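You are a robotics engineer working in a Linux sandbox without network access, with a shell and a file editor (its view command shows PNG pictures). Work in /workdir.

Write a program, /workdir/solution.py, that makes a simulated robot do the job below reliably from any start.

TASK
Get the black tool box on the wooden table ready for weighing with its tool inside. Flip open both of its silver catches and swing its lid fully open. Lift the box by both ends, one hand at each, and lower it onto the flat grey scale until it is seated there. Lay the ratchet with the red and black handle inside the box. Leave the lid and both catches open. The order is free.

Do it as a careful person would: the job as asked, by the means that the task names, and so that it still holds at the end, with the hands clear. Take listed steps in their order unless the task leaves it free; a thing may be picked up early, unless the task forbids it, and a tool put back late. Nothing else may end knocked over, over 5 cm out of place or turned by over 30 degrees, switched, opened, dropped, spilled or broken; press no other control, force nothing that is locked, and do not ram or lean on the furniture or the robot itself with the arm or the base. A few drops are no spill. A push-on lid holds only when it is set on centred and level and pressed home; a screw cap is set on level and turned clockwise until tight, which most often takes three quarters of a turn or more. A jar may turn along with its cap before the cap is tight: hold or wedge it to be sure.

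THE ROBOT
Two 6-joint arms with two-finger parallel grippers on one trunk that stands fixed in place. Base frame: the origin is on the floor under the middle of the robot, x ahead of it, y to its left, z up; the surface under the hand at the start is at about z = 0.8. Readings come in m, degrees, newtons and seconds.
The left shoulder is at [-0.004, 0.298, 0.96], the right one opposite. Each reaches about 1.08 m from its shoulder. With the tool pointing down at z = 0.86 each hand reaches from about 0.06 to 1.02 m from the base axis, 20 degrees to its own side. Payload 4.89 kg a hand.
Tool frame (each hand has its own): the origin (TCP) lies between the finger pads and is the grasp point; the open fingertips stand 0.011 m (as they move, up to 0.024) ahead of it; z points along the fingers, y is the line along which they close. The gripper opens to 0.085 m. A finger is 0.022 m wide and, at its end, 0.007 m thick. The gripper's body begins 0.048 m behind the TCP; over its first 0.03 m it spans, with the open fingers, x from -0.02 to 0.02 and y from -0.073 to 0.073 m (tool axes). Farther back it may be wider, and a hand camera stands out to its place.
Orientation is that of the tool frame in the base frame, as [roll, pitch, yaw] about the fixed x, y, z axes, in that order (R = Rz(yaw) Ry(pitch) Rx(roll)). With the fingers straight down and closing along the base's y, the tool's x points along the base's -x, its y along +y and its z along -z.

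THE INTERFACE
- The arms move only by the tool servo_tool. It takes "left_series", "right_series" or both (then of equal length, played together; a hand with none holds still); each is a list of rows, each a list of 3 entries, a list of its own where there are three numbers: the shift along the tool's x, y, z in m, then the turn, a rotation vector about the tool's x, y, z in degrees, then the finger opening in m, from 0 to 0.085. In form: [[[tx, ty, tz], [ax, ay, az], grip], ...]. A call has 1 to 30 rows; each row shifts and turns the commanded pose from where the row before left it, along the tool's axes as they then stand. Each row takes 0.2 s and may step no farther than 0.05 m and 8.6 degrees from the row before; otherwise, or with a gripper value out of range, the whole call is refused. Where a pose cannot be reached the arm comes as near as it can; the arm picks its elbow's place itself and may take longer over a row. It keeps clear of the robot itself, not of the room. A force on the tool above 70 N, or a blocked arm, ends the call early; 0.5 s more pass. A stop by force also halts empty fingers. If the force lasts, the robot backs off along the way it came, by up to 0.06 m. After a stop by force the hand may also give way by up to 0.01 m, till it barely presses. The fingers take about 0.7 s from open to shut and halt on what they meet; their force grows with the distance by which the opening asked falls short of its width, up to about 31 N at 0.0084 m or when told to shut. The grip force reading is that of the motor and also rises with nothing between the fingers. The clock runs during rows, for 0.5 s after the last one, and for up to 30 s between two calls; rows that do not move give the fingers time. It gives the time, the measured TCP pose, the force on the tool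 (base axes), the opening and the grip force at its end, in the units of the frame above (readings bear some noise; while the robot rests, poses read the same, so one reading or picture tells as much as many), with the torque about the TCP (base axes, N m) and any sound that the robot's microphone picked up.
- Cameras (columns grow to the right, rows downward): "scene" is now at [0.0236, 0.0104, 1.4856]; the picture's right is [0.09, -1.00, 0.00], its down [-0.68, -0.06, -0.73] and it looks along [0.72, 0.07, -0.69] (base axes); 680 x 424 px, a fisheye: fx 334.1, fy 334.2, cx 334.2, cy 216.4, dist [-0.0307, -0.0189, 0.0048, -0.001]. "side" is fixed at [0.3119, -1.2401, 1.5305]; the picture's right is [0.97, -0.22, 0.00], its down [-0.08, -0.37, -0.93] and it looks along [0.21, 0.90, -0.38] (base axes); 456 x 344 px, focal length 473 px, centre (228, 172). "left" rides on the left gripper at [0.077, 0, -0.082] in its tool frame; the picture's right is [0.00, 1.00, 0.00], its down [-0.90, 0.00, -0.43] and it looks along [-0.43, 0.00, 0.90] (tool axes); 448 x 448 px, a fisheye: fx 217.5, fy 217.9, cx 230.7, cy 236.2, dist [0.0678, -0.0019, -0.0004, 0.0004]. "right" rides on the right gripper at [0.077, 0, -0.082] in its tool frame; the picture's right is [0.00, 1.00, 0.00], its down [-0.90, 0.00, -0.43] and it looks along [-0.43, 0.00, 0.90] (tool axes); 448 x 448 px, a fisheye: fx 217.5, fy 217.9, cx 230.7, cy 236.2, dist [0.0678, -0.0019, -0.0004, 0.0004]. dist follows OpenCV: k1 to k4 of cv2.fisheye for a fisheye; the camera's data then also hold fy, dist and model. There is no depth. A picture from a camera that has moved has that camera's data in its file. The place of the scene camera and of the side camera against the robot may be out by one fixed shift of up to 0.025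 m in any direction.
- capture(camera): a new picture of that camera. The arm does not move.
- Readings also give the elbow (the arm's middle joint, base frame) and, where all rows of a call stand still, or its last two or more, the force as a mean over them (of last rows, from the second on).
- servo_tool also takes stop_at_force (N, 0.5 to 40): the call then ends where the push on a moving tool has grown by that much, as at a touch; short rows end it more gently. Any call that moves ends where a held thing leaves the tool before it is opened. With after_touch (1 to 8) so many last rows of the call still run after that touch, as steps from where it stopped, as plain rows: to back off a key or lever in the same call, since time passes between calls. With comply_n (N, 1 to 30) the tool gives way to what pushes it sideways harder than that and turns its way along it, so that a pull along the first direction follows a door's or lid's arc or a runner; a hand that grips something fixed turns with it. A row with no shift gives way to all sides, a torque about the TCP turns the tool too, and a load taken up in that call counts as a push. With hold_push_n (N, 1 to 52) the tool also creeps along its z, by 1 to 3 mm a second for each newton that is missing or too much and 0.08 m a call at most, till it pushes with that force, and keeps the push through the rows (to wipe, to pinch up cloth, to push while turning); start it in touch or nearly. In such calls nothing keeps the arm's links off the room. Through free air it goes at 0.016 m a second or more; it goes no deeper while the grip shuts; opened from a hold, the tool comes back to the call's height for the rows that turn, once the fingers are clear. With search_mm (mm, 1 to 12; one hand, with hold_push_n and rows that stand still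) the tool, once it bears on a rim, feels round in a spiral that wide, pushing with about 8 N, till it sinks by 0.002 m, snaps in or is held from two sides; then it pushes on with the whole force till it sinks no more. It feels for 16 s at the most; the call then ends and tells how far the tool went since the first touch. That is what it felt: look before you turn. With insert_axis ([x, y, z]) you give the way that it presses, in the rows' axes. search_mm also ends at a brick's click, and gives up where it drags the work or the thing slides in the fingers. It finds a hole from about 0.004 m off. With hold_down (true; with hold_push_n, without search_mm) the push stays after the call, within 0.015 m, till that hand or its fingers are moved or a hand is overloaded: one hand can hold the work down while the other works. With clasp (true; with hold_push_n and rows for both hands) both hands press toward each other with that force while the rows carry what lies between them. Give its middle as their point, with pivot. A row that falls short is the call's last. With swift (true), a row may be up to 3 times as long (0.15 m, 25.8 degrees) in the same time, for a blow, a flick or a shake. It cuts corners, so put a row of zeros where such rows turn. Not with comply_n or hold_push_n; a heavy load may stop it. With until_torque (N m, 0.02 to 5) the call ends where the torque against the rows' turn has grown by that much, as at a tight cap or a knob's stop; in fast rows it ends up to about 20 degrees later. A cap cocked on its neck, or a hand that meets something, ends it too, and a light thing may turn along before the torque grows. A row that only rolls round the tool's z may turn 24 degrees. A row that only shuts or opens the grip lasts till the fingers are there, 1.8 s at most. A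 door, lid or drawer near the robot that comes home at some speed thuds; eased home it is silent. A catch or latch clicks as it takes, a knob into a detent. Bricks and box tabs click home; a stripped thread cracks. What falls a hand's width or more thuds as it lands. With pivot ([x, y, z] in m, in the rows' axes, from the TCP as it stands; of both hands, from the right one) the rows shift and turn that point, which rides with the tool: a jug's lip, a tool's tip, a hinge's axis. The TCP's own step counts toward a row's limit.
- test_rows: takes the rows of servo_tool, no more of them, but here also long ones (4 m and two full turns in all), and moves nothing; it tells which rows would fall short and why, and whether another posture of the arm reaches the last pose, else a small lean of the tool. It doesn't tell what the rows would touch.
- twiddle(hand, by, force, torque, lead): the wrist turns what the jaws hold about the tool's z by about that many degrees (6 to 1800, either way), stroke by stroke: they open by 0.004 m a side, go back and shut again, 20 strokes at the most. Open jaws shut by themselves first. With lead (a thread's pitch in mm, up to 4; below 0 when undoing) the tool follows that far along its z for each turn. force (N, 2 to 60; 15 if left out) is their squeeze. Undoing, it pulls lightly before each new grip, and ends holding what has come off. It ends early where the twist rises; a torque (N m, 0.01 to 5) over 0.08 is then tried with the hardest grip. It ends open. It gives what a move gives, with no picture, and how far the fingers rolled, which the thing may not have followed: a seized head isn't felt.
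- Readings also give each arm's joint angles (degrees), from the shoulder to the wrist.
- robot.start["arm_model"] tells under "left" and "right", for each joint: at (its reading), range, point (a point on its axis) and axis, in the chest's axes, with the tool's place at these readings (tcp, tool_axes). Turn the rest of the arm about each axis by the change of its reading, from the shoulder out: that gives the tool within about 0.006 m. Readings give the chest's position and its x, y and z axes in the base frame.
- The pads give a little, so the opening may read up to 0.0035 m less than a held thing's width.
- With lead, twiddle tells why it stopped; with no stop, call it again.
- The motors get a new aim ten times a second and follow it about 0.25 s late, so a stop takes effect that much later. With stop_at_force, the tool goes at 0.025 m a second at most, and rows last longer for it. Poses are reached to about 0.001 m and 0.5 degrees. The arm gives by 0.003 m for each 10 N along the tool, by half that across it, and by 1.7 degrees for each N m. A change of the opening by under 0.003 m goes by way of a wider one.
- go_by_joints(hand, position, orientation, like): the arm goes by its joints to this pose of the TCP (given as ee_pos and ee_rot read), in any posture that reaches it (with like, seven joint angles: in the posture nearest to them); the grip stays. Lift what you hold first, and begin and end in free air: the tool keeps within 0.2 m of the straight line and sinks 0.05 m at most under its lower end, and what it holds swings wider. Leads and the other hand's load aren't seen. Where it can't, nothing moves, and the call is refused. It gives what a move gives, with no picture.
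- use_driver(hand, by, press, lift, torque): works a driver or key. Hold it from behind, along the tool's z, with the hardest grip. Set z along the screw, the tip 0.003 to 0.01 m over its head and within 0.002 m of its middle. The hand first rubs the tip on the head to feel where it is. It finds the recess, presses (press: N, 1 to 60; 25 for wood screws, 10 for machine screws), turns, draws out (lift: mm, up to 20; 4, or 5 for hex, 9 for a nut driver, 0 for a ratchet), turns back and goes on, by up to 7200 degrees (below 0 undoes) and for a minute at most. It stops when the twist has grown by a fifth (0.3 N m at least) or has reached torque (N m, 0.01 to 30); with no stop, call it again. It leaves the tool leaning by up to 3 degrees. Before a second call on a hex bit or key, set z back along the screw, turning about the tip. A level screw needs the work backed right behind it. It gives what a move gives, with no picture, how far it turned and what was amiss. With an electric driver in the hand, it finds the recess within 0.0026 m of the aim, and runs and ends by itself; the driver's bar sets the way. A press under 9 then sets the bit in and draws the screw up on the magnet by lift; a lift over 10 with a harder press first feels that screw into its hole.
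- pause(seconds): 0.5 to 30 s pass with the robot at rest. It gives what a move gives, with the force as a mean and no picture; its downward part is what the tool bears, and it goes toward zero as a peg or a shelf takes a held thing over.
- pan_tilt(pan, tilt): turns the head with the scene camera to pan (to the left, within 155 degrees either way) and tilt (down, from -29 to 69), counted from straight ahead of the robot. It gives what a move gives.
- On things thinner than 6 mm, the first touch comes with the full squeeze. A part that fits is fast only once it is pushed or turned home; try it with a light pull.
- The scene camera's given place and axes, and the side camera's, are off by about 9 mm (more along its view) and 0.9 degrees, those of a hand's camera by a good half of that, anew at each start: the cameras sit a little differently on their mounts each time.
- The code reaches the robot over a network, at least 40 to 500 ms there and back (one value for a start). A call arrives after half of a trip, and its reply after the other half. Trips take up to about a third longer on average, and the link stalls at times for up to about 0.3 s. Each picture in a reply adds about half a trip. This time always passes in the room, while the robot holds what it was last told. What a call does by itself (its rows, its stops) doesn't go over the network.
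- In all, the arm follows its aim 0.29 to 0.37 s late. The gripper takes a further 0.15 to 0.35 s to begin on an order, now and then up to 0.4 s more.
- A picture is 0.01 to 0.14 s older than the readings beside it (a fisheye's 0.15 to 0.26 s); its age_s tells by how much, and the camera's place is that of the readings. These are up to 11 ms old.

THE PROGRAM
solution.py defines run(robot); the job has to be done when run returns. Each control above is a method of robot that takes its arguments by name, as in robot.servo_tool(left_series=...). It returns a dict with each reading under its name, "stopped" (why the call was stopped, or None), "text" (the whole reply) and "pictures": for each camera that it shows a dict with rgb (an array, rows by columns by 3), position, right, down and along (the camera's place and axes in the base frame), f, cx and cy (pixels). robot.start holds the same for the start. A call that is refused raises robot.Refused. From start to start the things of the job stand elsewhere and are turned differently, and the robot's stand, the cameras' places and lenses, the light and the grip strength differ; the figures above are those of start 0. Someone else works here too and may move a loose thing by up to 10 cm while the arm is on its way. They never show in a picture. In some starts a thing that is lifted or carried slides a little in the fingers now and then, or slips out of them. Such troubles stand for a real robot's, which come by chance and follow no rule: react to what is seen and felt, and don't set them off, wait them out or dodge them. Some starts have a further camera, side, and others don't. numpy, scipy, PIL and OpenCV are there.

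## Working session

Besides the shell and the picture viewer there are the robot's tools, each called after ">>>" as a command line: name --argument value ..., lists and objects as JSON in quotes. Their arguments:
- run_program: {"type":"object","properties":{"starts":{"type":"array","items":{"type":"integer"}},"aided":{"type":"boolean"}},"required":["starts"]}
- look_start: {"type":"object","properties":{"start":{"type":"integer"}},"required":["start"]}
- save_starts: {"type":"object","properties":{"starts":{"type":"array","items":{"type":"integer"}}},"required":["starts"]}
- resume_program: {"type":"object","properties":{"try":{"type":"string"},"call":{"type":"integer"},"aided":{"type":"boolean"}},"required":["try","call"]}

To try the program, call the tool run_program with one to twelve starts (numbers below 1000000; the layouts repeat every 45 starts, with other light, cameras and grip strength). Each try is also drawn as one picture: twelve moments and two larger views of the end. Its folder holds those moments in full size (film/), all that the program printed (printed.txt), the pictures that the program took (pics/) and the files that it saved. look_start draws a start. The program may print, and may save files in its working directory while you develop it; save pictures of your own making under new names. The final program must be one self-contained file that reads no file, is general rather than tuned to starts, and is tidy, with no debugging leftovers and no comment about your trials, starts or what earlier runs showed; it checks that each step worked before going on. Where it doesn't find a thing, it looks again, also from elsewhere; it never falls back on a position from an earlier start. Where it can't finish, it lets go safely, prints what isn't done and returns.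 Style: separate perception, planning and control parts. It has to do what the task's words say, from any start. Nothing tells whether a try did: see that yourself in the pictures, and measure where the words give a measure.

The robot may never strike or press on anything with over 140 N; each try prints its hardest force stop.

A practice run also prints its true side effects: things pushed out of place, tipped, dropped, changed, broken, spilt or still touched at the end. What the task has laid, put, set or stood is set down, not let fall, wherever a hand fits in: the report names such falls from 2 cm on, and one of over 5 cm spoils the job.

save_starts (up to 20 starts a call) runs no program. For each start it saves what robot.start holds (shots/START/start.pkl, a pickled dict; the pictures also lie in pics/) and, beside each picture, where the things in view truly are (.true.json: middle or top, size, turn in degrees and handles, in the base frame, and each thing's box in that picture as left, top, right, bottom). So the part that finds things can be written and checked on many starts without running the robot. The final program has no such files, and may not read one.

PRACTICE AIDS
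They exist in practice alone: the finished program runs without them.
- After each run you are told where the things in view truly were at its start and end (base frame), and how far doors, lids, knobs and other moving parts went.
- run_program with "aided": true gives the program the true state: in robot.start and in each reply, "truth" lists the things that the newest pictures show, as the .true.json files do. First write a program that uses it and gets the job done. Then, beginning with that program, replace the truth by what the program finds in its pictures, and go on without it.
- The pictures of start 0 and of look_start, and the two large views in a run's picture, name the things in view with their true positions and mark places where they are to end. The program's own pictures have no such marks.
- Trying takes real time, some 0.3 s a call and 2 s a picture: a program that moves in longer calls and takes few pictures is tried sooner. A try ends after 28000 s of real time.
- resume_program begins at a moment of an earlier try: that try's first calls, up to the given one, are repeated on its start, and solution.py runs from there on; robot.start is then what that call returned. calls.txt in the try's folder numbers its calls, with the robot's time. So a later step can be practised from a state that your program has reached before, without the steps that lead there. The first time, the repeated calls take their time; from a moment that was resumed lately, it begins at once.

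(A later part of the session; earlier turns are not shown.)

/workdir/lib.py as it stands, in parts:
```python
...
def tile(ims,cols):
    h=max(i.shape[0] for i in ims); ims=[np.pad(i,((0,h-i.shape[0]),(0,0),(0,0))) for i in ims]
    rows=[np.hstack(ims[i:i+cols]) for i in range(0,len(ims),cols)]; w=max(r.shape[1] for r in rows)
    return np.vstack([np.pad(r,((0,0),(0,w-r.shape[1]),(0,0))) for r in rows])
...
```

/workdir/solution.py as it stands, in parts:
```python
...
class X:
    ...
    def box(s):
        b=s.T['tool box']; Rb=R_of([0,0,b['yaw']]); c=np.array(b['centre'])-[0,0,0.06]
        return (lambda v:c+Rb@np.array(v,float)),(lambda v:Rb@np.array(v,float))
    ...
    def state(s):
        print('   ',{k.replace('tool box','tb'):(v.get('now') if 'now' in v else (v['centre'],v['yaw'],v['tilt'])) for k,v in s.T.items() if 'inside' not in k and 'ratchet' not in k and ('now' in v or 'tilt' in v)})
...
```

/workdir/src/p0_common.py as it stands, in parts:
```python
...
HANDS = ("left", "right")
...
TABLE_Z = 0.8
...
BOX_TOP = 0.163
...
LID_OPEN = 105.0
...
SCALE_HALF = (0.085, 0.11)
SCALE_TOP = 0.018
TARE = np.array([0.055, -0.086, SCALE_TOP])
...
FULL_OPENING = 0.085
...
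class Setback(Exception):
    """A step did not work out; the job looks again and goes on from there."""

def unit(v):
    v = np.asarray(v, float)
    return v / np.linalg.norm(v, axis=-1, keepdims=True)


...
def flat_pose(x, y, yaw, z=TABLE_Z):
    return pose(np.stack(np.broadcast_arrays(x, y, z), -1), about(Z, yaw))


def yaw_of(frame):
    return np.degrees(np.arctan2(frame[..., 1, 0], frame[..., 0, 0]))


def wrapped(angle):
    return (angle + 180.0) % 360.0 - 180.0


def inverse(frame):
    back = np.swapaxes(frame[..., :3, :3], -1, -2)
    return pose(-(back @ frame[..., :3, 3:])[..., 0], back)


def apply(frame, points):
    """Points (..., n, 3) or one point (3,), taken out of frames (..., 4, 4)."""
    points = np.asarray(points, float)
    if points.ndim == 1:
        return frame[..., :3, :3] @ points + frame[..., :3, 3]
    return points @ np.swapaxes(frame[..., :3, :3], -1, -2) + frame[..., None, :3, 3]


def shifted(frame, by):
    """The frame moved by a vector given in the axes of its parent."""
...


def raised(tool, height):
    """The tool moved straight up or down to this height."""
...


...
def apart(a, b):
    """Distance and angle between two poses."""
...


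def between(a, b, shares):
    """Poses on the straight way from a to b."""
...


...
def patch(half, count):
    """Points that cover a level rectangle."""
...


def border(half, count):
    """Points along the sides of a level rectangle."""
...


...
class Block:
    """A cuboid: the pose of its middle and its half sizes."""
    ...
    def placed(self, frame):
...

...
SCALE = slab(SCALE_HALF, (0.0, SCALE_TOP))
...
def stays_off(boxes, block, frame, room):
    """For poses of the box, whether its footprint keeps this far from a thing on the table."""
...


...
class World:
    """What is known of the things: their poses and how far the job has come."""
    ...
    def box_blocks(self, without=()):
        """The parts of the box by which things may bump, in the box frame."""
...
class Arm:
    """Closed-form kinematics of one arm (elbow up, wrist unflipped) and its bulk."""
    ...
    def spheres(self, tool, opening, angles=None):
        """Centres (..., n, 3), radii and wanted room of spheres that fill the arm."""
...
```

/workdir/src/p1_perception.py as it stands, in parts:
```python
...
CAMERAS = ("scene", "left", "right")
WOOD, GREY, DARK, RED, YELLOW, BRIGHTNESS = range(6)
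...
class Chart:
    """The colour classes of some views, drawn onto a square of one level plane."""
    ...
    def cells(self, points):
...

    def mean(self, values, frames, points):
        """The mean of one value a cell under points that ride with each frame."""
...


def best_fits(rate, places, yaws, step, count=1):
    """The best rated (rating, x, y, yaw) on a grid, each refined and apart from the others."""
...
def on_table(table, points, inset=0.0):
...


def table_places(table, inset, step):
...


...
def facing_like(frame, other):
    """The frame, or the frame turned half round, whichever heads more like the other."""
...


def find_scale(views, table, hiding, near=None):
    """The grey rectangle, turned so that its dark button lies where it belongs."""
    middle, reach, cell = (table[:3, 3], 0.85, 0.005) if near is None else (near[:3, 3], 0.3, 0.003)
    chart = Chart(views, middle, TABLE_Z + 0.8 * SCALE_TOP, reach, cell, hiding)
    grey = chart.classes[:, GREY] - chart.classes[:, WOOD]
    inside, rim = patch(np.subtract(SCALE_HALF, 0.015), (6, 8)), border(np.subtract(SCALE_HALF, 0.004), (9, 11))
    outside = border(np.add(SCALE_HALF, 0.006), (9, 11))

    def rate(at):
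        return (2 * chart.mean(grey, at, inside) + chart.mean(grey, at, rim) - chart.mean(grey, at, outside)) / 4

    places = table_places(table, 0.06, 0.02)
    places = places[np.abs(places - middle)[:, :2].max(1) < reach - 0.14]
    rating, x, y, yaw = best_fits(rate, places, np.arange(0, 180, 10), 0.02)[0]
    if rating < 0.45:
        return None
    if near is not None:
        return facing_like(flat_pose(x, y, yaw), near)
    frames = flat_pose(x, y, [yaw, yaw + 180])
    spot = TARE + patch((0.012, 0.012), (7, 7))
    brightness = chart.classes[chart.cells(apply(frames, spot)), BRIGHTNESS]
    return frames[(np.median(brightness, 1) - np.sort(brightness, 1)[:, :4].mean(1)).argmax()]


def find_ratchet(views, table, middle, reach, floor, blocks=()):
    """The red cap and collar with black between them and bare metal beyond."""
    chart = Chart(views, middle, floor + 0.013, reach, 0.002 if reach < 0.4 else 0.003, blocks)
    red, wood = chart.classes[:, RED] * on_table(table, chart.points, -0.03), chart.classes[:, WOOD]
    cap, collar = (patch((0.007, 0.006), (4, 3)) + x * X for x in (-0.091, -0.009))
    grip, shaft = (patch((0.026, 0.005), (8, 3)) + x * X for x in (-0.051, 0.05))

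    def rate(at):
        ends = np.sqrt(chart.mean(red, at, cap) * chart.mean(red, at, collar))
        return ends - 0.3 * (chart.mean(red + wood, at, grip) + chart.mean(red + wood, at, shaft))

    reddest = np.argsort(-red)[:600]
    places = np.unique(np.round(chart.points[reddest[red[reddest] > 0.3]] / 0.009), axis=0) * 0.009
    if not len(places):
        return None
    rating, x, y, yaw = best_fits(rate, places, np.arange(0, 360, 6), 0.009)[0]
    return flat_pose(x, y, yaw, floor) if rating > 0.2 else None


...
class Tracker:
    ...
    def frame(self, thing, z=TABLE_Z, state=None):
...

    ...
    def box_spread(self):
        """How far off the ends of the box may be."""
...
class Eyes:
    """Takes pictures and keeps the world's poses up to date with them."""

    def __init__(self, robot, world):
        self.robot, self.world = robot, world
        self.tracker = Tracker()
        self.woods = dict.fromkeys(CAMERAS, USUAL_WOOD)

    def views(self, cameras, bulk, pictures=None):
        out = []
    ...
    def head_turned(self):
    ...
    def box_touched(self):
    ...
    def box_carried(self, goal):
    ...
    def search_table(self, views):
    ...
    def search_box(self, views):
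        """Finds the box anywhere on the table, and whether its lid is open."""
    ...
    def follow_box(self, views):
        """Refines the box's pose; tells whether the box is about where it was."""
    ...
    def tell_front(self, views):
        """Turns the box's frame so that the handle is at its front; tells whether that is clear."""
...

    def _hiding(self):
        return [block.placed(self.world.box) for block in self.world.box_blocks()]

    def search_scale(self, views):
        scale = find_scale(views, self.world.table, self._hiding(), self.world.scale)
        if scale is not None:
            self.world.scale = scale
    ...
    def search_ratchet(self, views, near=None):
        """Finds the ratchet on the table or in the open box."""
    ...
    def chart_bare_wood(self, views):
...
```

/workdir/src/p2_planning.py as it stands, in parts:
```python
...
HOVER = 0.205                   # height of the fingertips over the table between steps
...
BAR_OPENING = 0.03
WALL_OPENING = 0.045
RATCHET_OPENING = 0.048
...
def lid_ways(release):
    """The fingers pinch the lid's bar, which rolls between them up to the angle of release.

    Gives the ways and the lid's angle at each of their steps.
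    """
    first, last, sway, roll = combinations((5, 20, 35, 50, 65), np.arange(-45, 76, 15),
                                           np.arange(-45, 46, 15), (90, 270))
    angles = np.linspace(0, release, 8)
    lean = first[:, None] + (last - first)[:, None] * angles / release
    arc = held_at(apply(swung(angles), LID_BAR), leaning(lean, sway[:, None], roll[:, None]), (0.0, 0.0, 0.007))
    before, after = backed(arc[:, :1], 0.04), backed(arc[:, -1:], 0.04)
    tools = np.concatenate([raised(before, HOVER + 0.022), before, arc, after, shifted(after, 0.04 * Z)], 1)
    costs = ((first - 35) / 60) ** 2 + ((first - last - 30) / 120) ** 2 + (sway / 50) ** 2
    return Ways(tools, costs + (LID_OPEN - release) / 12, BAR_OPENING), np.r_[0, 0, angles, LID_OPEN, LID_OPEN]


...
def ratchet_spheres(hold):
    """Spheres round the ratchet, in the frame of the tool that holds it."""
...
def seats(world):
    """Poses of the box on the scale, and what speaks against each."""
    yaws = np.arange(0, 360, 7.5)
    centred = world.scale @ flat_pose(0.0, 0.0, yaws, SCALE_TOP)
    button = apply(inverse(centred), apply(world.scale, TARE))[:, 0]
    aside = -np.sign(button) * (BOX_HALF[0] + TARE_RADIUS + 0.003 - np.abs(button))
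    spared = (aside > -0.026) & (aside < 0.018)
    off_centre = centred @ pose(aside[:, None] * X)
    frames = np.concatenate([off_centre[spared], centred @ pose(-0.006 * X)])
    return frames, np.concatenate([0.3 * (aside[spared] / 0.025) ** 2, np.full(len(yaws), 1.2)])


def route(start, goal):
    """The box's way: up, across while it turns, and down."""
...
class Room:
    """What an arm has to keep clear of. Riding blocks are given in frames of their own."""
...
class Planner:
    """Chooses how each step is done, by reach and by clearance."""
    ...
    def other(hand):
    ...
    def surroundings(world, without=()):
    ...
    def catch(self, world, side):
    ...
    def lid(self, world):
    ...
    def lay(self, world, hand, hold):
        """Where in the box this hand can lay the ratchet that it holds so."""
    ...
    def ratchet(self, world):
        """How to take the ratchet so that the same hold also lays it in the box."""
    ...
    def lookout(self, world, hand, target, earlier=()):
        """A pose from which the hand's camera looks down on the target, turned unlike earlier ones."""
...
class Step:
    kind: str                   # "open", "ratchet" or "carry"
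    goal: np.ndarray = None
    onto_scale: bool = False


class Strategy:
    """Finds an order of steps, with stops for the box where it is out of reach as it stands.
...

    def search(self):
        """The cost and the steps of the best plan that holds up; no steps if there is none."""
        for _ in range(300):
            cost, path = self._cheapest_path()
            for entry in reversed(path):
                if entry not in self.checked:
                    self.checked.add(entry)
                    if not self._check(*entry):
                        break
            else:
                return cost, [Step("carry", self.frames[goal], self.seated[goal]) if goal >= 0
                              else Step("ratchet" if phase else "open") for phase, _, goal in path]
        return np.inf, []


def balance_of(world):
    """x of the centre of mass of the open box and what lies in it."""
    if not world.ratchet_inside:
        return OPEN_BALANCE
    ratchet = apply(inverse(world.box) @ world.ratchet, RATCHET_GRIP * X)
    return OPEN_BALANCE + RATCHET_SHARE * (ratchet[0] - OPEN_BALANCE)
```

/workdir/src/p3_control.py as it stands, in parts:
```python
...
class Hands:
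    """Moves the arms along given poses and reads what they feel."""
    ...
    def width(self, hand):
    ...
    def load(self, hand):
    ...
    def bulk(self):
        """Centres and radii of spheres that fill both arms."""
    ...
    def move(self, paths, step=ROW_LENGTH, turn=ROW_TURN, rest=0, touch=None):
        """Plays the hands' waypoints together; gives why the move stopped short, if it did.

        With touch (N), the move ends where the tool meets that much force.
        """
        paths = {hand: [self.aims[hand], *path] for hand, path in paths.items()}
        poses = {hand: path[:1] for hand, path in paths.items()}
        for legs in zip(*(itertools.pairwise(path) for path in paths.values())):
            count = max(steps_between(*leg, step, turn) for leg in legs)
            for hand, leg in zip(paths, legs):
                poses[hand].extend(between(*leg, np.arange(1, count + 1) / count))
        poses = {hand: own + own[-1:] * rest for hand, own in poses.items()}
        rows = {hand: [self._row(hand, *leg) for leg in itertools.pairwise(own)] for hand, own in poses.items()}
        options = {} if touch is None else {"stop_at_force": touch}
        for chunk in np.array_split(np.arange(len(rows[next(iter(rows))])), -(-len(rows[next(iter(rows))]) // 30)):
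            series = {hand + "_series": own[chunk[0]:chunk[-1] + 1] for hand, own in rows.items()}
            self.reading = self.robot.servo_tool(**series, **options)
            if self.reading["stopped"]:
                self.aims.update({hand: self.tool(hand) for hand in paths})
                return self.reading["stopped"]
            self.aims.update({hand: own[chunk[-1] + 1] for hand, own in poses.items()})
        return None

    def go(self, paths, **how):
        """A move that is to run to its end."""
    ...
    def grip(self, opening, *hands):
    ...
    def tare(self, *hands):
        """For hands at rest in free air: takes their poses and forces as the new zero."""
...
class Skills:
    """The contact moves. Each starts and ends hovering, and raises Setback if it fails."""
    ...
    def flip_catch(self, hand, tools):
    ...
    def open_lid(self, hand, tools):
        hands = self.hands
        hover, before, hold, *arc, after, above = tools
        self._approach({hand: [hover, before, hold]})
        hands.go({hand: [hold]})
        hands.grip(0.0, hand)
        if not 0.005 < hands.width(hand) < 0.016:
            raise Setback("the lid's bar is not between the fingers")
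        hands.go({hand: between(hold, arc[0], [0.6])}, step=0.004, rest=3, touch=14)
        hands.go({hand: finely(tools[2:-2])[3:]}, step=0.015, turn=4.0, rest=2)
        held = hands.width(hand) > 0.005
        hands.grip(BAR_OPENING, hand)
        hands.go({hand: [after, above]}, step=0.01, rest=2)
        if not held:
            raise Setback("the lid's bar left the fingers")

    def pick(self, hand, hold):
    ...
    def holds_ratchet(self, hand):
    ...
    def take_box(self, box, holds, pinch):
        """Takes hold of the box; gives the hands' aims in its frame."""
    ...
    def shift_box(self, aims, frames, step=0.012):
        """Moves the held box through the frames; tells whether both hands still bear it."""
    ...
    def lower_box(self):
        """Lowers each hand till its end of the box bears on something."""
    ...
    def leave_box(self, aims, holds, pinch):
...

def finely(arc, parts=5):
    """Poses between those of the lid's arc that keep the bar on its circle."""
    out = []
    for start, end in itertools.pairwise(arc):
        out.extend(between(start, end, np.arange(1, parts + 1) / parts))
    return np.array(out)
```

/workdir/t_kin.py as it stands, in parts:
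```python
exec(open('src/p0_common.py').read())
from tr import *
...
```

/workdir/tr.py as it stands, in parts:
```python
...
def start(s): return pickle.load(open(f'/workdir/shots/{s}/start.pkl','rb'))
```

```bash
cd /workdir; python3 - <<'E'
s=open('src/p3_control.py').read()
a=s.index('def finely'); s=s[:a].rstrip()+'\n'
s=s.replace('''        hands.go({hand: between(hold, arc[0], [0.6])}, step=0.004, rest=3, touch=14)
        hands.go({hand: finely(tools[2:-2])[3:]}, step=0.015, turn=4.0, rest=2)
''','''        hands.go({hand: between(hold, arc[0], [0.4])}, step=0.004, rest=4)
        if hands.load(hand) > 8.5:
            hands.go({hand: [hold]}, step=0.004)
            raise Stuck("the lid does not lift")
        hands.go({hand: arc}, step=0.015, turn=4.0, rest=2)
''')
s=s.replace('''        for chunk in np.array_split(np.arange(len(rows[next(iter(rows))])), -(-len(rows[next(iter(rows))]) // 30)):
''','''        total = len(next(iter(rows.values())))
        for chunk in np.array_split(np.arange(total), -(-total // 30)):
''')
open('src/p3_control.py','w').write(s)
c=open('src/p0_common.py').read()
c=c.replace('''def unit(v):''','''class Stuck(Setback):
    """The lid is still held by a catch."""


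def unit(v):''')
open('src/p0_common.py','w').write(c)
p=open('src/p2_planning.py').read()
p=p.replace("angles = np.linspace(0, release, 8)","angles = np.linspace(0, release, 15)")
p=p.replace('''    kind: str                   # "open", "ratchet" or "carry"
    goal: np.ndarray = None
''','''    kind: str                   # "open", "ratchet" or "carry"
    goal: np.ndarray = None     # of a carry onto the scale: in the scale's frame
''')
p=p.replace('''                return cost, [Step("carry", self.frames[goal], self.seated[goal]) if goal >= 0
                              else Step("ratchet" if phase else "open") for phase, _, goal in path]
''','''                return cost, [self._step(phase, goal) for phase, _, goal in path]
''')
p=p.replace('''    def search(self):''','''    def _step(self, phase, goal):
        if goal < 0:
            return Step("ratchet" if phase else "open")
        if self.seated[goal]:
            return Step("carry", inverse(self.world.scale) @ self.frames[goal], True)
        return Step("carry", self.frames[goal])

    def search(self):''')
p=p.replace('''def balance_of''','''def plan_steps(planner, world):
    """The steps that finish the job; stops on the table are tried where the direct way is poor."""
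    plans = [Strategy(planner, world, with_stops=False).search()]
    if plans[0][0] > 5:
        plans.append(Strategy(planner, world, with_stops=True).search())
    return min(plans, key=lambda plan: plan[0])[1]


def balance_of''')
open('src/p2_planning.py','w').write(p)
s=open('src/p1_perception.py').read()
a=s.index('def find_scale'); b=s.index('def find_ratchet')
s=s[:a]+'''def find_scale(views, table, hiding, near=None):
    """The grey rectangle, turned so that its dark button lies where it belongs.

    Given an earlier pose, the scale is taken to have stayed there as far as it is hidden.
    """
    middle, reach, cell = (table[:3, 3], 0.85, 0.005) if near is None else (near[:3, 3], 0.3, 0.003)
    chart = Chart(views, middle, TABLE_Z + 0.8 * SCALE_TOP, reach, cell, hiding)
    grey = chart.classes[:, GREY] * on_table(table, chart.points) - chart.classes[:, WOOD]
    credit = 0.0 if near is None else 0.6 * ~chart.seen
    within, without = grey + credit, grey - credit
    inside, rim = patch(np.subtract(SCALE_HALF, 0.015), (6, 8)), border(np.subtract(SCALE_HALF, 0.004), (9, 11))
    outside = border(np.add(SCALE_HALF, 0.006), (9, 11))

    def rate(at):
        rating = (2 * chart.mean(within, at, inside) + chart.mean(within, at, rim) - chart.mean(without, at, outside)) / 4
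        if near is None:
            return rating
        return rating - 0.8 * np.linalg.norm(at[:, :3, 3] - middle, axis=1) - 0.1 * np.abs(at[:, :3, 0] @ near[:3, 1])

    places = table_places(table, 0.06, 0.02)
    places = places[np.abs(places - middle)[:, :2].max(1) < reach - 0.14]
    rating, x, y, yaw = best_fits(rate, places, np.arange(0, 180, 10), 0.02)[0]
    if near is not None:
        return facing_like(flat_pose(x, y, yaw), near) if rating > 0.35 else None
    if rating < 0.6:
        return None
    frames = flat_pose(x, y, [yaw, yaw + 180])
    spot = TARE + patch((0.012, 0.012), (7, 7))
    brightness = chart.classes[chart.cells(apply(frames, spot)), BRIGHTNESS]
    return frames[(np.median(brightness, 1) - np.sort(brightness, 1)[:, :4].mean(1)).argmax()]


'''+s[b:]
open('src/p1_perception.py','w').write(s)
E
cat > src/p4_job.py <<'E'


# =============================================================================
# The job
# =============================================================================

class Job:
    """Looks, plans and works step by step, and starts afresh after each setback."""

    SETBACKS = 12

    def __init__(self, robot):
        arms = {hand: Arm(hand, robot.start) for hand in HANDS}
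        self.world = World()
        self.hands = Hands(robot, arms)
        self.skills = Skills(self.hands)
        self.eyes = Eyes(robot, self.world)
        self.planner = Planner(arms)
        self.first_pictures = robot.start["pictures"]
        self.knows_front = False

    # ---- moving through free air

    def travel(self, hand, goal, opening, load=None):
        hands, world = self.hands, self.world
        room = Room(self.planner.surroundings(world, () if load is None else ["ratchet"]),
                    other_arm=hands.spheres(self.planner.other(hand)), load=load,
                    floor=TABLE_Z + (0.18 if load is None else 0.02))
        path = self.planner.travel(hand, hands.aims[hand], goal, max(opening, hands.openings[hand]), room)
        if path is None:
            raise Setback(f"the {hand} arm has no free way")
        if load is not None:
            return hands.go({hand: path[1:]}, step=0.025, turn=5.0, rest=4)
        hands.openings[hand] = opening
        hands.go({hand: path[1:]}, rest=4)
        hands.tare(hand)

    def park(self, *hands):
        away = [hand for hand in hands if apart(self.hands.tool(hand), self.planner.parks[hand])[0] > 0.02]
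        self.bring({hand: self.planner.parks[hand] for hand in away}, FULL_OPENING)

    def bring(self, goals, opening):
        """Takes the hands to their goals one after the other, in whichever order is free."""
        waiting = list(goals)
        if len(waiting) == 2:
            try:
                self.travel(waiting[0], goals[waiting[0]], opening)
                waiting.pop(0)
            except Setback:
                waiting.reverse()
        for hand in waiting:
            self.travel(hand, goals[hand], opening)

    def reach(self, choice, frame, opening):
        """Parks the other hand and brings the chosen one to where its way begins."""
        if choice.hand is None:
            raise Setback("the next step is out of reach")
        self.park(self.planner.other(choice.hand))
        self.travel(choice.hand, frame @ choice.tools[0], opening)

    # ---- looking

    def views(self, *cameras):
        return self.eyes.views(cameras, self.hands.bulk())

    def turn_head(self, target):
        self.hands.turn_head(target)
        self.eyes.head_turned()

    def views_of(self, target, hand, count=1):
        """Views of a place from the hand, each from another side."""
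        views, poses = [], []
        self.park(self.planner.other(hand))
        for _ in range(count):
            tool = self.planner.lookout(self.world, hand, target, poses)
            if tool is None:
                break
            self.travel(hand, tool, FULL_OPENING)
            poses.append(tool)
            views += self.views(hand)
        return views

    def find_table_and_box(self):
        views = self.eyes.views(CAMERAS, self.hands.bulk(), self.first_pictures) if self.first_pictures else []
        self.first_pictures = None
        for heading in (0, -45, 45, None):
            if views and (self.world.table is not None or self.eyes.search_table(views)) and self.eyes.search_box(views):
                return
            if heading is not None:
                self.park(*HANDS)
                self.turn_head(apply(flat_pose(0.0, 0.0, heading), 0.8 * X))
                views = self.views(*CAMERAS)
        raise Setback("the tool box is not to be seen")

    def study_box(self):
        """Close views that calibrate the hands' cameras and show which side is the front."""
        views = []
        for hand in HANDS:
            fresh = self.views_of(apply(self.world.box, BOX_TOP * Z), hand, 2)
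            if fresh and not self.eyes.follow_box(fresh):
                raise Setback("the tool box is not where it was")
            views += fresh
        self.knows_front = self.eyes.tell_front(views)
        if not self.knows_front:
            raise Setback("the box's front cannot be told from its back")
        return views

    def survey(self):
        """Finds all things anew."""
        world, eyes = self.world, self.eyes
        if world.box is None:
            self.find_table_and_box()
        close = [] if self.knows_front else self.study_box()
        self.park(*HANDS)
        self.turn_head(world.box[:3, 3] * (0.8, 0.8, 1))
        views = self.views(*CAMERAS)
        if not (eyes.search_box(views) if not close else eyes.follow_box(views)):
            self.find_table_and_box()
        views += close
        spots = [world.box[:3, 3], *apply(world.table, patch((0.3, 0.22), (2, 2)))]
        while not (eyes.search_scale(views) and eyes.search_ratchet(views)):
            if not spots:
                raise Setback("the scale or the ratchet is not to be seen")
            spot = spots.pop(0)
            views += self.views_of(spot, HANDS[int(spot[1] < 0)])
        eyes.chart_bare_wood(views)
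        world.on_scale = self.is_seated()

    def is_seated(self):
        return np.linalg.norm((self.world.box - self.world.scale)[:2, 3]) < 0.036

    def glance(self, *cameras):
        """Refines the box's pose; it has to be about where the step was planned for."""
        before, views = self.world.box, self.views(*cameras)
        if not self.eyes.follow_box(views) or self.has_moved(before, self.world.box):
            raise Setback("the tool box has been moved")
        return views

    @staticmethod
    def has_moved(before, after):
        distance, turn = apart(before, after)
        return distance > 0.015 or turn > 6

    # ---- the steps

    def open_box(self):
        world = self.world
        for side in sorted({1, -1} - world.open_catches):
            choice = self.planner.catch(world, side)
            self.reach(choice, world.box, 0.0)
            self.glance(choice.hand)
            self.skills.flip_catch(choice.hand, world.box @ choice.tools)
            world.open_catches |= {side}
        choice = self.planner.lid(world)
        self.reach(choice, world.box, BAR_OPENING)
        self.glance(choice.hand)
        self.eyes.box_touched()
        self.skills.open_lid(choice.hand, world.box @ choice.tools)
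        world.lid = LID_OPEN
        self.glance(choice.hand, "scene")

    def aim_at_ratchet(self, hand):
        before, views = self.world.ratchet, self.views(hand)
        if not self.eyes.search_ratchet(views, before):
            raise Setback("the ratchet is not where it was")
        return not self.has_moved(before, self.world.ratchet)

    def put_ratchet_in(self):
        world, hands = self.world, self.hands
        for _ in range(3):
            choice = self.planner.ratchet(world)
            self.reach(choice, world.ratchet, RATCHET_OPENING)
            hand, hold = choice.hand, choice.tools[1]
            if self.aim_at_ratchet(hand):
                hands.go({hand: [shifted(world.ratchet @ hold, 0.05 * Z)]}, step=0.02, rest=3, touch=7)
                if self.aim_at_ratchet(hand):
                    break
                hands.go({hand: [shifted(hands.aims[hand], 0.1 * Z)]})
        else:
            raise Setback("the ratchet does not stay in its place")
        self.skills.pick(hand, world.ratchet @ hold)
        laying = self.planner.lay(world, hand, hold)
        self.travel(hand, world.box @ laying.tools[0], 0.0, ratchet_spheres(hold))
        if not self.skills.holds_ratchet(hand):
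            raise Setback("the ratchet has left the fingers")
        self.glance(hand, "scene")
        self.skills.lay(hand, world.box @ laying.tools)
        world.ratchet, world.ratchet_inside = world.box @ laying.goal, True
        if not (self.eyes.search_ratchet(self.views(hand), world.ratchet) and world.ratchet_inside):
            raise Setback("the ratchet is not to be seen in the box")

    def scale_has_moved(self, views, box):
        before = self.world.scale
        return not self.eyes.search_scale(views, box) or self.has_moved(before, self.world.scale)

    def carry(self, step):
        world, skills, pinch = self.world, self.skills, bool(self.world.lid)

        def goal():
            return world.scale @ step.goal if step.onto_scale else step.goal

        plan = self.planner.carry(world, goal())
        if plan.holds is None:
            raise Setback("the carry is out of reach")
        self.bring({hand: world.box @ plan.holds[hand][0] for hand in HANDS}, WALL_OPENING if pinch else FULL_OPENING)
        if self.scale_has_moved(self.glance(*CAMERAS), world.box):
            raise Setback("the scale has been moved")
        self.eyes.box_touched()
        aims = skills.take_box(world.box, plan.holds, pinch)
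        way, reached, trouble = route(world.box, goal()), world.box, None
        stations = [shifted(world.box, 0.02 * Z), *way[1:-1]]
        for index, station in enumerate(stations):
            reached = station
            if not skills.shift_box(aims, station[None], 0.005 if index < 2 else 0.012):
                trouble = "the box is not borne by both hands"
                break
            if step.onto_scale and index > 0 and self.scale_has_moved(self.views("scene"), station):
                trouble, reached = "the scale has been moved", stations[1]
                skills.shift_box(aims, np.array(stations[index:0:-1]))
                break
        skills.lower_box()
        world.on_scale = not stays_off(reached, SCALE, world.scale, 0.0)
        self.eyes.box_carried(raised(reached, TABLE_Z + world.on_scale * SCALE_TOP))
        skills.leave_box(aims, plan.holds, pinch)
        if trouble:
            raise Setback(trouble)
        self.glance(*CAMERAS)

    # ---- the whole

    def let_go(self):
        """Opens the fingers a little and draws both hands up out of the way."""
        hands = self.hands
        for hand in HANDS:
            if self.skills.holds_ratchet(hand) and hands.load(hand) < 4:
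                hands.move({hand: [raised(hands.aims[hand], TABLE_Z + 0.02)]}, step=0.005, touch=4)
            if 0.002 < hands.width(hand) < BAR_OPENING - 0.002:
                hands.grip(BAR_OPENING + 0.005, hand)
        for hand in HANDS:
            if hands.tool(hand)[2, 3] < TABLE_Z + HOVER:
                hands.move({hand: [raised(hands.aims[hand], TABLE_Z + HOVER + 0.022)]}, step=0.02, rest=2, touch=12)

    def undone(self):
        world = self.world
        parts = {"both catches open": len(world.open_catches) == 2, "the lid open": world.lid > 0,
                 "the ratchet in the box": world.ratchet_inside, "the box on the scale": world.on_scale}
        return [part for part, done in parts.items() if not done]

    def work(self):
        """Does what is left to do; tells whether there was a way to do it."""
        steps = plan_steps(self.planner, self.world)
        for step in steps:
            if step.kind == "open":
                self.open_box()
            elif step.kind == "ratchet":
                self.put_ratchet_in()
            else:
                self.carry(step)
        return bool(steps)

    def run(self):
        for _ in range(self.SETBACKS):
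            try:
                self.survey()
                if not self.undone():
                    print("The open box stands on the scale with the ratchet in it.")
                    return
                if not self.work():
                    print("No safe way to go on was found within the arms' reach.")
                    break
            except Setback as setback:
                print(f"Setback: {setback}.")
                if isinstance(setback, Stuck):
                    self.world.open_catches = frozenset()
                self.let_go()
        print("Not done: " + ", ".join(self.undone() or ["the last check"]) + ".")


def run(robot):
    Job(robot).run()
E
python3 - <<'E'
s=open('/workdir/src/p1_perception.py').read()
s=s.replace('''    def _hiding(self):
        return [block.placed(self.world.box) for block in self.world.box_blocks()]

    def search_scale(self, views):
        scale = find_scale(views, self.world.table, self._hiding(), self.world.scale)
''','''    def _hiding(self, box=None):
        return [block.placed(self.world.box if box is None else box) for block in self.world.box_blocks()]

    def search_scale(self, views, box=None):
        hiding = [Block(block.frame, block.half + 0.01) for block in self._hiding(box)]
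        scale = find_scale(views, self.world.table, hiding, self.world.scale)
''')
open('/workdir/src/p1_perception.py','w').write(s)
E
cat > dev.py <<'E'


# ---- development trace (not part of the final program)
import time as _time
np.set_printoptions(precision=3, suppress=True, linewidth=220)
_T = {}
_LOG = open("trace.txt", "w")
def _say(*a):
    print(*a, file=_LOG, flush=True)
class _Spy:
    def __init__(s, robot):
        s.r = robot; s.start = robot.start; s.Refused = robot.Refused; s.n = 0; s.note(robot.start); s.clock = 0
    def note(s, r):
        for t in r.get("truth", []) or []: _T[t["name"]] = t
    def __getattr__(s, name):
        def call(**k):
            r = getattr(s.r, name)(**k); s.n += 1; s.note(r); s.clock = r.get("clock", s.clock)
            if name == "servo_tool":
                known = ('mean force', 'clock', '_ee_', 'contact_force', 'wrist_torque', '_width', 'gripper_force', 'joint angles', '_elbow', 'joints allow', 'chest', 'head pan', 'stops so far')
                extra = [l[:110] for l in r['text'].split('\n') if l and not any(q in l for q in known)]
                hs = [h for h in HANDS if h + "_series" in k]
                _say('  #%d t%.0f n%d' % (s.n, r['clock'], len(k[hs[0] + '_series'])), *["%s %s F%s M%s w%.4f" % (h[0], np.array(r[h + '_ee_pos']), np.array(r.get(h + '_mean force', r[h + '_contact_force'])).round(1), np.array(r[h + '_wrist_torque']), r[h + '_width']) for h in hs], extra or '')
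                for l in extra:
                    if 'leant' in l or 'thud' in l or 'blocked' in l: print('!! #%d' % s.n, l)
            elif name == "capture": _say('  #%d pic %s' % (s.n, k['camera']))
            return r
        return call
def _err(frame, name):
    if frame is None: return 'None'
    t = _T.get(name)
    own = '(%.4f %.4f %.1f)' % (*frame[:2, 3], yaw_of(frame))
    if not t or 'yaw' not in t: return own
    return own + ' err(%.1f %.1f %.1f)' % (*(1000 * (frame[:2, 3] - t['centre'][:2])), wrapped(yaw_of(frame) - t['yaw']))
def _wrap(cls, name, show=None):
    f = getattr(cls, name)
    def g(self, *a, **k):
        if show is None: _say('%s.%s' % (cls.__name__, name), *[x for x in a if isinstance(x, str)])
        r = f(self, *a, **k)
        if show is not None: _say('%s.%s ->' % (cls.__name__, name), show(self, r, a))
        return r
    setattr(cls, name, g)
for _n in ('flip_catch', 'open_lid', 'pick', 'lay', 'take_box', 'lower_box', 'leave_box'): _wrap(Skills, _n)
for _n in ('survey', 'open_box', 'put_ratchet_in', 'carry', 'let_go'): _wrap(Job, _n)
for _n in ('search_box', 'follow_box', 'tell_front'): _wrap(Eyes, _n, lambda s, r, a: '%s lid %.0f %s sp%.1f' % (r, s.world.lid, _err(s.world.box, 'tool box'), 1000 * s.tracker.box_spread()))
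_wrap(Eyes, 'search_scale', lambda s, r, a: '%s %s' % (r, _err(s.world.scale, 'parts scale')))
_wrap(Eyes, 'search_ratchet', lambda s, r, a: '%s in=%s %s' % (r, s.world.ratchet_inside, _err(s.world.ratchet, 'ratchet')))
_wrap(Tracker, 'update', lambda s, r, a: '%d %.2f' % r)
_hc = handle_contrast
def handle_contrast(*a):
    r = _hc(*a); _say('   handle %.2f' % r); return r
_ps = plan_steps
def plan_steps(planner, world):
    t = _time.time(); steps = _ps(planner, world)
    txt = 'plan: ' + ' '.join(s.kind if s.goal is None else 'carry%s(%.2f,%.2f,%.0f)' % ('S' * int(s.onto_scale), *s.goal[:2, 3], yaw_of(s.goal)) for s in steps) + ' %.0fs' % (_time.time() - t)
    print(txt); _say(txt); return steps
_init = Setback.__init__
def _noted(self, *a): _say('SETBACK', *a); _init(self, *a)
Setback.__init__ = _noted
def run(robot):
    spy = _Spy(robot); job = Job(spy)
    try: job.run()
    finally: print('calls', spy.n, 'clock', spy.clock); _say('mounts', job.eyes.tracker.state[6:] * np.tile([1000] * 3 + [1] * 3, 3))
E
cat > build.sh <<'E'
#!/bin/bash
cd /workdir; cat src/p*.py > solution.py; for f in "$@"; do cat $f >> solution.py; done; python3 -c "import ast;ast.parse(open('solution.py').read())" && wc -l solution.py
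E
chmod +x build.sh; ./build.sh dev.py; python3 -m pyflakes solution.py 2>&1 | head
```

```text
2065 solution.py
python3.13: No module named pyflakes
```

>>> run_program --starts '[31]' --aided true

```text
start 31: the program ran to its end; ended at 426 s after 166 calls; force stops 0; side effects: none; picture: runs/010_start31/film.png
truly, at the start (base frame, m): left tool box catch middle [0.564, 0.299, 0.918], turned to 0.0 degrees (shut 0.0, open 80.0); right tool box catch middle [0.566, 0.043, 0.918], turned to 0.0 degrees (shut 0.0, open 80.0); tool box lid middle [0.672, 0.172, 0.952], turned to -0.0 degrees (shut 0.0, open 105.0); tool box middle [0.676, 0.172, 0.86], turned 0.0 degrees; parts scale middle [0.416, 0.079, 0.809], turned 173.0 degrees; ratchet middle [0.409, -0.338, 0.816], turned -133.0 degrees
truly, at the end (base frame, m): left tool box catch middle [0.453, 0.25, 0.905], turned to 80.0 degrees (shut 0.0, open 80.0); right tool box catch middle [0.245, 0.039, 0.905], turned to 80.0 degrees (shut 0.0, open 80.0); tool box lid middle [0.541, -0.044, 1.033], turned to 105.0 degrees (shut 0.0, open 105.0); tool box middle [0.428, 0.067, 0.878], turned -45.0 degrees; parts scale middle [0.416, 0.079, 0.809], turned 174.0 degrees; ratchet middle [0.38, 0.02, 0.838], turned 45.0 degrees; inside of the tool box top [0.428, 0.067, 0.821], turned -45.0 degrees
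truly, parts that move: left tool box catch turns from 0 (shut) to 80 (open) degrees: 0 at the start, 0 to 80 on the way, 80 at the end; right tool box catch turns from 0 (shut) to 80 (open) degrees: 0 at the start, 0 to 80 on the way, 80 at the end; tool box lid turns from 0 (shut) to 105 (open) degrees: -0 at the start, -0 to 105 on the way, 105 at the end; parts scale tare button slides from 0 (shut) to 2 (open) mm: -0 at the start, -0 to -0 on the way, -0 at the end
plan: open ratchet carryS(-0.01,0.01,135) 1s
Setback: the ratchet does not stay in its place.
plan: ratchet carryS(-0.01,0.01,135) 0s
Setback: the ratchet is not to be seen in the box.
plan: ratchet carryS(-0.01,0.01,142) 0s
Setback: the next step is out of reach.
plan: ratchet carryS(-0.01,0.01,142) 1s
Setback: the next step is out of reach.
plan: ratchet carryS(-0.01,0.01,142) 0s
Setback: the next step is out of reach.
plan: ratchet carryS(-0.01,0.01,142) 0s
Setback: the next step is out of reach.
plan: carryS(-0.01,0.01,142) 0s
The open box stands on the scale with the ratchet in it.
calls 166 clock 424.9
```

```bash
cd /workdir; wc -l src/*; cut -c1-200 runs/010_start31/trace.txt | grep -v "Tracker" | head -150
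```

```text
  407 src/p0_common.py
  548 src/p1_perception.py
  560 src/p2_planning.py
  208 src/p3_control.py
  280 src/p4_job.py
 2003 total
Job.survey
Eyes.search_box -> True lid 0 (0.6760 0.1667 0.5) err(0.0 -5.3 0.5) sp3.9
  #1 t4 n12 r [ 0.298 -0.268  1.259] F[-0.2 -0.2 -0.2] M[-0.01 -0.01  0.  ] w0.0851 
  #2 t8 n12 l [0.677 0.187 1.211] F[ 0.4 -0.1  0.2] M[0.02 0.   0.03] w0.0853 
  #3 pic left
  #4 t14 n24 l [0.674 0.145 1.213] F[-0.2  0.   0. ] M[ 0.    0.01 -0.01] w0.0853 
  #5 pic left
Eyes.follow_box -> True lid 0 (0.6756 0.1725 0.6) err(-0.4 0.5 0.6) sp0.8
  #6 t18 n16 l [0.464 0.236 1.288] F[ 0.4 -0.2 -0.4] M[-0.01  0.04  0.02] w0.0853 
  #7 t22 n16 l [0.3  0.27 1.26] F[-0.3 -0.1 -0.1] M[-0.03  0.01 -0.01] w0.0853 
  #8 t28 n23 r [0.636 0.097 1.196] F[ 0.4  0.5 -0.1] M[ 0.01 -0.01  0.02] w0.0851 
  #9 pic right
  #10 t32 n16 r [0.612 0.14  1.194] F[-0.1  0.2  0. ] M[-0.02 -0.01  0.03] w0.0851 
  #11 t36 n16 r [0.589 0.172 1.198] F[-0.4 -0.1  0.3] M[ 0.04  0.01 -0.02] w0.0851 
  #12 pic right
Eyes.follow_box -> True lid 0 (0.6755 0.1723 0.6) err(-0.5 0.3 0.6) sp0.6
   handle 1.08
   handle 0.03
Eyes.tell_front -> True lid 0 (0.6755 0.1723 0.6) err(-0.5 0.3 0.6) sp0.6
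  #13 t41 n17 r [ 0.475 -0.153  1.295] F[ 0.1  0.4 -0.3] M[ 0.01  0.04 -0.01] w0.0851 
  #14 t45 n16 r [ 0.302 -0.27   1.258] F[-0.3 -0.2 -0.2] M[-0.01  0.02 -0.03] w0.0851 
  #16 pic scene
  #17 pic left
  #18 pic right
Eyes.follow_box -> True lid 0 (0.6755 0.1723 0.6) err(-0.5 0.3 0.6) sp0.5
Eyes.search_scale -> True (0.4150 0.0801 173.8) err(-1.0 1.1 0.8)
Eyes.search_ratchet -> True in=False (0.4067 -0.3370 -130.9) err(-2.3 1.0 2.1)
plan: open ratchet carryS(-0.01,0.01,135) 1s
Job.open_box
  #19 t55 n18 l [0.545 0.061 1.03 ] F[ 0.4 -0.2 -0. ] M[0.03 0.01 0.  ] w0.0000 
  #20 pic left
Eyes.follow_box -> True lid 0 (0.6756 0.1723 0.6) err(-0.4 0.3 0.6) sp0.5
Skills.flip_catch left
  #21 t60 n8 l [0.546 0.063 0.959] F[-0.   0.1 -0.1] M[-0.01 -0.02 -0.03] w0.0000 
  #22 t64 n17 l [0.546 0.008 0.933] F[ 0.8  0.3 -0.3] M[-0.02 -0.02  0.  ] w0.0000 
  #23 t68 n17 l [0.545 0.006 0.912] F[-0.2  0.4  1.1] M[ 0.04 -0.04  0.  ] w0.0000 ['stopped in row 14 (left hand): the force on the tool changed by as much as was asked; the commanded pose now l']
  #24 t69 n5 l [0.54  0.006 1.028] F[ 0.3 -0.1  0.6] M[ 0.    0.01 -0.02] w0.0000 
  #25 t73 n14 l [0.544 0.278 1.028] F[-0.3  0.4 -0.2] M[-0.03  0.    0.  ] w0.0000 
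  #26 pic left
Eyes.follow_box -> True lid 0 (0.6756 0.1723 0.6) err(-0.4 0.3 -0.4) sp0.5
Skills.flip_catch left
  #27 t78 n8 l [0.541 0.28  0.962] F[-0.  -0.2 -0. ] M[ 0.    0.01 -0.01] w0.0000 
  #28 t82 n17 l [0.543 0.334 0.931] F[0.3 0.8 0.6] M[ 0.   -0.04 -0.01] w0.0000 
  #29 t85 n17 l [0.543 0.336 0.912] F[-0.2 -0.2  1.2] M[0.02 0.   0.  ] w0.0000 ['stopped in row 13 (left hand): the force on the tool changed by as much as was asked; the commanded pose now l']
  #30 t87 n5 l [0.539 0.336 1.032] F[0.7 0.7 0.2] M[-0.01  0.    0.  ] w0.0000 
  #31 t92 n19 l [0.511 0.171 1.027] F[-0.2 -0.1  0.2] M[ 0.01 -0.02  0.02] w0.0300 
  #32 pic left
Eyes.follow_box -> True lid 0 (0.6756 0.1723 0.6) err(-0.4 0.3 -0.4) sp0.4
Skills.open_lid left
  #33 t98 n9 l [0.543 0.171 0.944] F[ 0.3 -0.1 -0.1] M[ 0.01  0.01 -0.02] w0.0300 
  #34 t98 n1 l [0.541 0.171 0.946] F[-0.2  0.  -0.4] M[ 0.01 -0.01  0.02] w0.0300 
  #35 t100 n1 l [0.542 0.171 0.947] F[0.9 0.2 1.7] M[ 0.25  0.03 -0.28] w0.0100 
  #36 t102 n7 l [0.543 0.171 0.956] F[ 0.6  3.4 -3.3] M[ 0.22  0.08 -0.3 ] w0.0100 
  #37 t109 n30 l [0.848 0.176 1.147] F[ 1.3 -5.9 -2.1] M[-0.1   0.06  0.17] w0.0097 
  #38 t112 n1 l [0.848 0.176 1.147] F[ 0.2 -0.1  0. ] M[ 0.03  0.06 -0.01] w0.0305 
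  #39 t114 n10 l [0.827 0.176 1.22 ] F[ 0.   0.1 -0.1] M[-0.01  0.   -0.01] w0.0305 
  #40 pic left
  #41 pic scene
Eyes.follow_box -> True lid 105 (0.6770 0.1724 0.7) err(0.0 0.4 -0.3) sp0.9
Job.put_ratchet_in
  #42 t120 n17 l [0.3   0.269 1.261] F[-0.6  0.  -0.6] M[ 0.03  0.01 -0.01] w0.0845 
  #43 t126 n27 r [ 0.384 -0.363  1.027] F[ 0.1 -0.3 -0.1] M[-0.01  0.05  0.05] w0.0482 
  #44 pic right
Eyes.search_ratchet -> True in=False (0.4089 -0.3369 -131.3) err(-0.1 1.1 1.7)
  #45 t133 n11 r [ 0.385 -0.363  0.879] F[ 0.1 -0.1  0.2] M[-0.01 -0.01 -0.01] w0.0482 
  #46 pic right
Eyes.search_ratchet -> True in=False (0.4730 -0.2605 51.7) err(64.0 77.5 -175.3)
  #47 t135 n3 r [ 0.385 -0.363  0.978] F[-0.4  0.   0.2] M[-0.01 -0.01  0.01] w0.0482 
  #48 t142 n27 r [ 0.302 -0.27   1.26 ] F[-0.4  0.1  0.1] M[0.01 0.03 0.02] w0.0850 
  #49 t148 n26 l [ 0.489 -0.233  1.024] F[-0.1 -0.3 -0. ] M[ 0.03 -0.02  0.  ] w0.0482 
  #50 pic left
Eyes.search_ratchet -> True in=False (0.4095 -0.3364 -130.5) err(0.5 1.6 2.5)
  #51 t153 n23 l [0.301 0.271 1.26 ] F[ 0.2 -0.  -0.4] M[0.   0.   0.01] w0.0848 
  #52 t160 n27 r [ 0.386 -0.363  1.026] F[-0.1 -0.1  0.3] M[0.03 0.02 0.02] w0.0483 
  #53 pic right
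Eyes.search_ratchet -> True in=False (0.4089 -0.3364 -130.5) err(-0.1 1.6 2.5)
  #54 t167 n11 r [ 0.388 -0.364  0.878] F[-0.  0. -0.] M[-0.01  0.03 -0.04] w0.0483 
  #55 pic right
Eyes.search_ratchet -> True in=False (0.4753 -0.2587 51.0) err(66.3 79.3 -176.0)
  #56 t169 n3 r [ 0.387 -0.362  0.979] F[0.2 0.5 0.6] M[ 0.   -0.02  0.01] w0.0483 
SETBACK the ratchet does not stay in its place
Job.let_go
  #57 t172 n5 r [ 0.387 -0.362  1.026] F[-0.2  0.   0. ] M[-0.02  0.02 -0.01] w0.0483 
Job.survey
  #58 t179 n27 r [ 0.301 -0.269  1.26 ] F[-0.2  0.1  0.4] M[0.01 0.   0.01] w0.0853 
  #60 pic scene
  #61 pic left
  #62 pic right
Eyes.search_box -> True lid 105 (0.6777 0.1714 0.8) err(0.7 -0.6 -0.2) sp1.2
Eyes.search_scale -> True (0.4149 0.0788 174.3) err(-1.1 -0.2 1.3)
Eyes.search_ratchet -> True in=False (0.4067 -0.3381 -132.0) err(-2.3 -0.1 1.0)
plan: ratchet carryS(-0.01,0.01,135) 0s
Job.put_ratchet_in
  #63 t191 n27 r [ 0.382 -0.366  1.028] F[-0.2 -0.1 -0.4] M[ 0.01 -0.01  0.01] w0.0486 
  #64 pic right
Eyes.search_ratchet -> True in=False (0.4106 -0.3375 -133.5) err(1.6 0.5 -0.5)
  #65 t198 n11 r [ 0.387 -0.363  0.877] F[ 0.1 -0.2 -0. ] M[ 0.01 -0.02 -0.02] w0.0486 
  #66 pic right
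Eyes.search_ratchet -> True in=False (0.4090 -0.3381 -129.4) err(-0.0 -0.1 3.6)
Skills.pick right
  #67 t202 n6 r [ 0.387 -0.365  0.827] F[ 0.   0.1 -0.1] M[ 0.   -0.03 -0.03] w0.0486 
  #68 t204 n1 r [ 0.387 -0.365  0.827] F[-0.4  0.1  0.2] M[ 0.02  0.03 -0.02] w0.0150 
  #69 t206 n8 r [ 0.387 -0.365  0.844] F[-0.  -0.2 -2.4] M[ 0.01 -0.01  0.  ] w0.0150 
  #70 t208 n3 r [ 0.388 -0.364  0.877] F[ 0.1 -0.3 -2.2] M[-0.03  0.   -0.02] w0.0150 
  #71 t214 n25 r [ 0.579 -0.262  0.967] F[ 0.5 -0.2 -2.5] M[-0.01  0.   -0.01] w0.0150 
  #72 t219 n25 r [ 0.689 -0.053  0.999] F[ 0.1 -0.1 -1.8] M[-0.01 -0.03 -0.02] w0.0150 
  #73 t225 n24 r [0.676 0.143 0.987] F[ 0.1  0.3 -2.2] M[0.04 0.   0.02] w0.0150 
  #74 pic right
  #75 pic scene
Eyes.follow_box -> True lid 105 (0.6774 0.1713 0.8) err(0.4 -0.7 -0.2) sp0.9
Skills.lay right
  #76 t227 n1 r [0.676 0.143 0.987] F[ 0.6  0.  -3.2] M[-0.01  0.03  0.01] w0.0150 
  #77 t231 n17 r [0.675 0.142 0.903] F[-0.1  0.3 -2.3] M[ 0.03 -0.01  0.  ] w0.0150 
  #78 t235 n16 r [0.676 0.142 0.834] F[-0.1 -0.7 -1.5] M[0.01 0.01 0.05] w0.0150 ['stopped in row 16 (right hand): the force on the tool changed by as much as was asked; the commanded pose now ']
  #79 t236 n1 r [0.676 0.142 0.834] F[-0.1  0.  -0.6] M[ 0.03  0.02 -0.01] w0.0320 
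  #80 t240 n14 r [0.678 0.141 1.029] F[-0.2 -0.2  0.4] M[-0.01 -0.04 -0.02] w0.0320 
  #81 pic right
Eyes.search_ratchet -> True in=False (0.6743 0.0022 -91.3) err(-1.7 -102.8 177.7)
SETBACK the ratchet is not to be seen in the box
Job.let_go
Job.survey
  #82 t246 n24 r [ 0.3   -0.271  1.259] F[-0.4 -0.3 -0.1] M[0.01 0.02 0.02] w0.0850 
  #84 pic scene
  #85 pic left
  #86 pic right
Eyes.search_box -> True lid 105 (0.6778 0.1711 0.8) err(0.8 -0.9 -0.2) sp1.2
Eyes.search_scale -> True (0.4161 0.0776 173.1) err(0.1 -1.4 0.1)
Eyes.search_ratchet -> False in=False (0.6743 0.0022 -91.3) err(-1.7 -102.8 177.7)
  #87 t256 n19 l [0.678 0.193 1.049] F[-0.  -0.1 -0.2] M[0.   0.   0.02] w0.0848 
  #88 pic left
Eyes.search_scale -> True (0.4149 0.0788 173.2) err(-1.1 -0.2 0.2)
Eyes.search_ratchet -> True in=False (0.6778 0.0948 90.4) err(1.8 -10.2 -0.6)
plan: ratchet carryS(-0.01,0.01,142) 0s
Job.put_ratchet_in
  #89 t263 n18 l [0.679 0.13  1.027] F[0.2 0.2 0.1] M[ 0.01  0.01 -0.02] w0.0478 
  #90 pic left
Eyes.search_ratchet -> True in=False (0.6727 0.0022 -94.5) err(-3.3 -102.8 174.5)
SETBACK the next step is out of reach
Job.let_go
Job.survey
  #91 t268 n18 l [0.3   0.269 1.258] F[-0.5  0.1 -0.3] M[0.01 0.01 0.02] w0.0848 
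  #93 pic scene
  #94 pic left
  #95 pic right
Eyes.search_box -> True lid 105 (0.6777 0.1709 0.8) err(0.7 -1.1 -0.2) sp1.2
Eyes.search_scale -> True (0.4161 0.0776 173.1) err(0.1 -1.4 0.1)
Eyes.search_ratchet -> False in=False (0.6727 0.0022 -94.5) err(-3.3 -102.8 174.5)
  #96 t278 n19 l [0.68  0.193 1.05 ] F[ 0.3 -0.1 -0.2] M[0.01 0.01 0.01] w0.0848 
  #97 pic left
Eyes.search_scale -> True (0.4149 0.0788 173.2) err(-1.1 -0.2 0.2)
```

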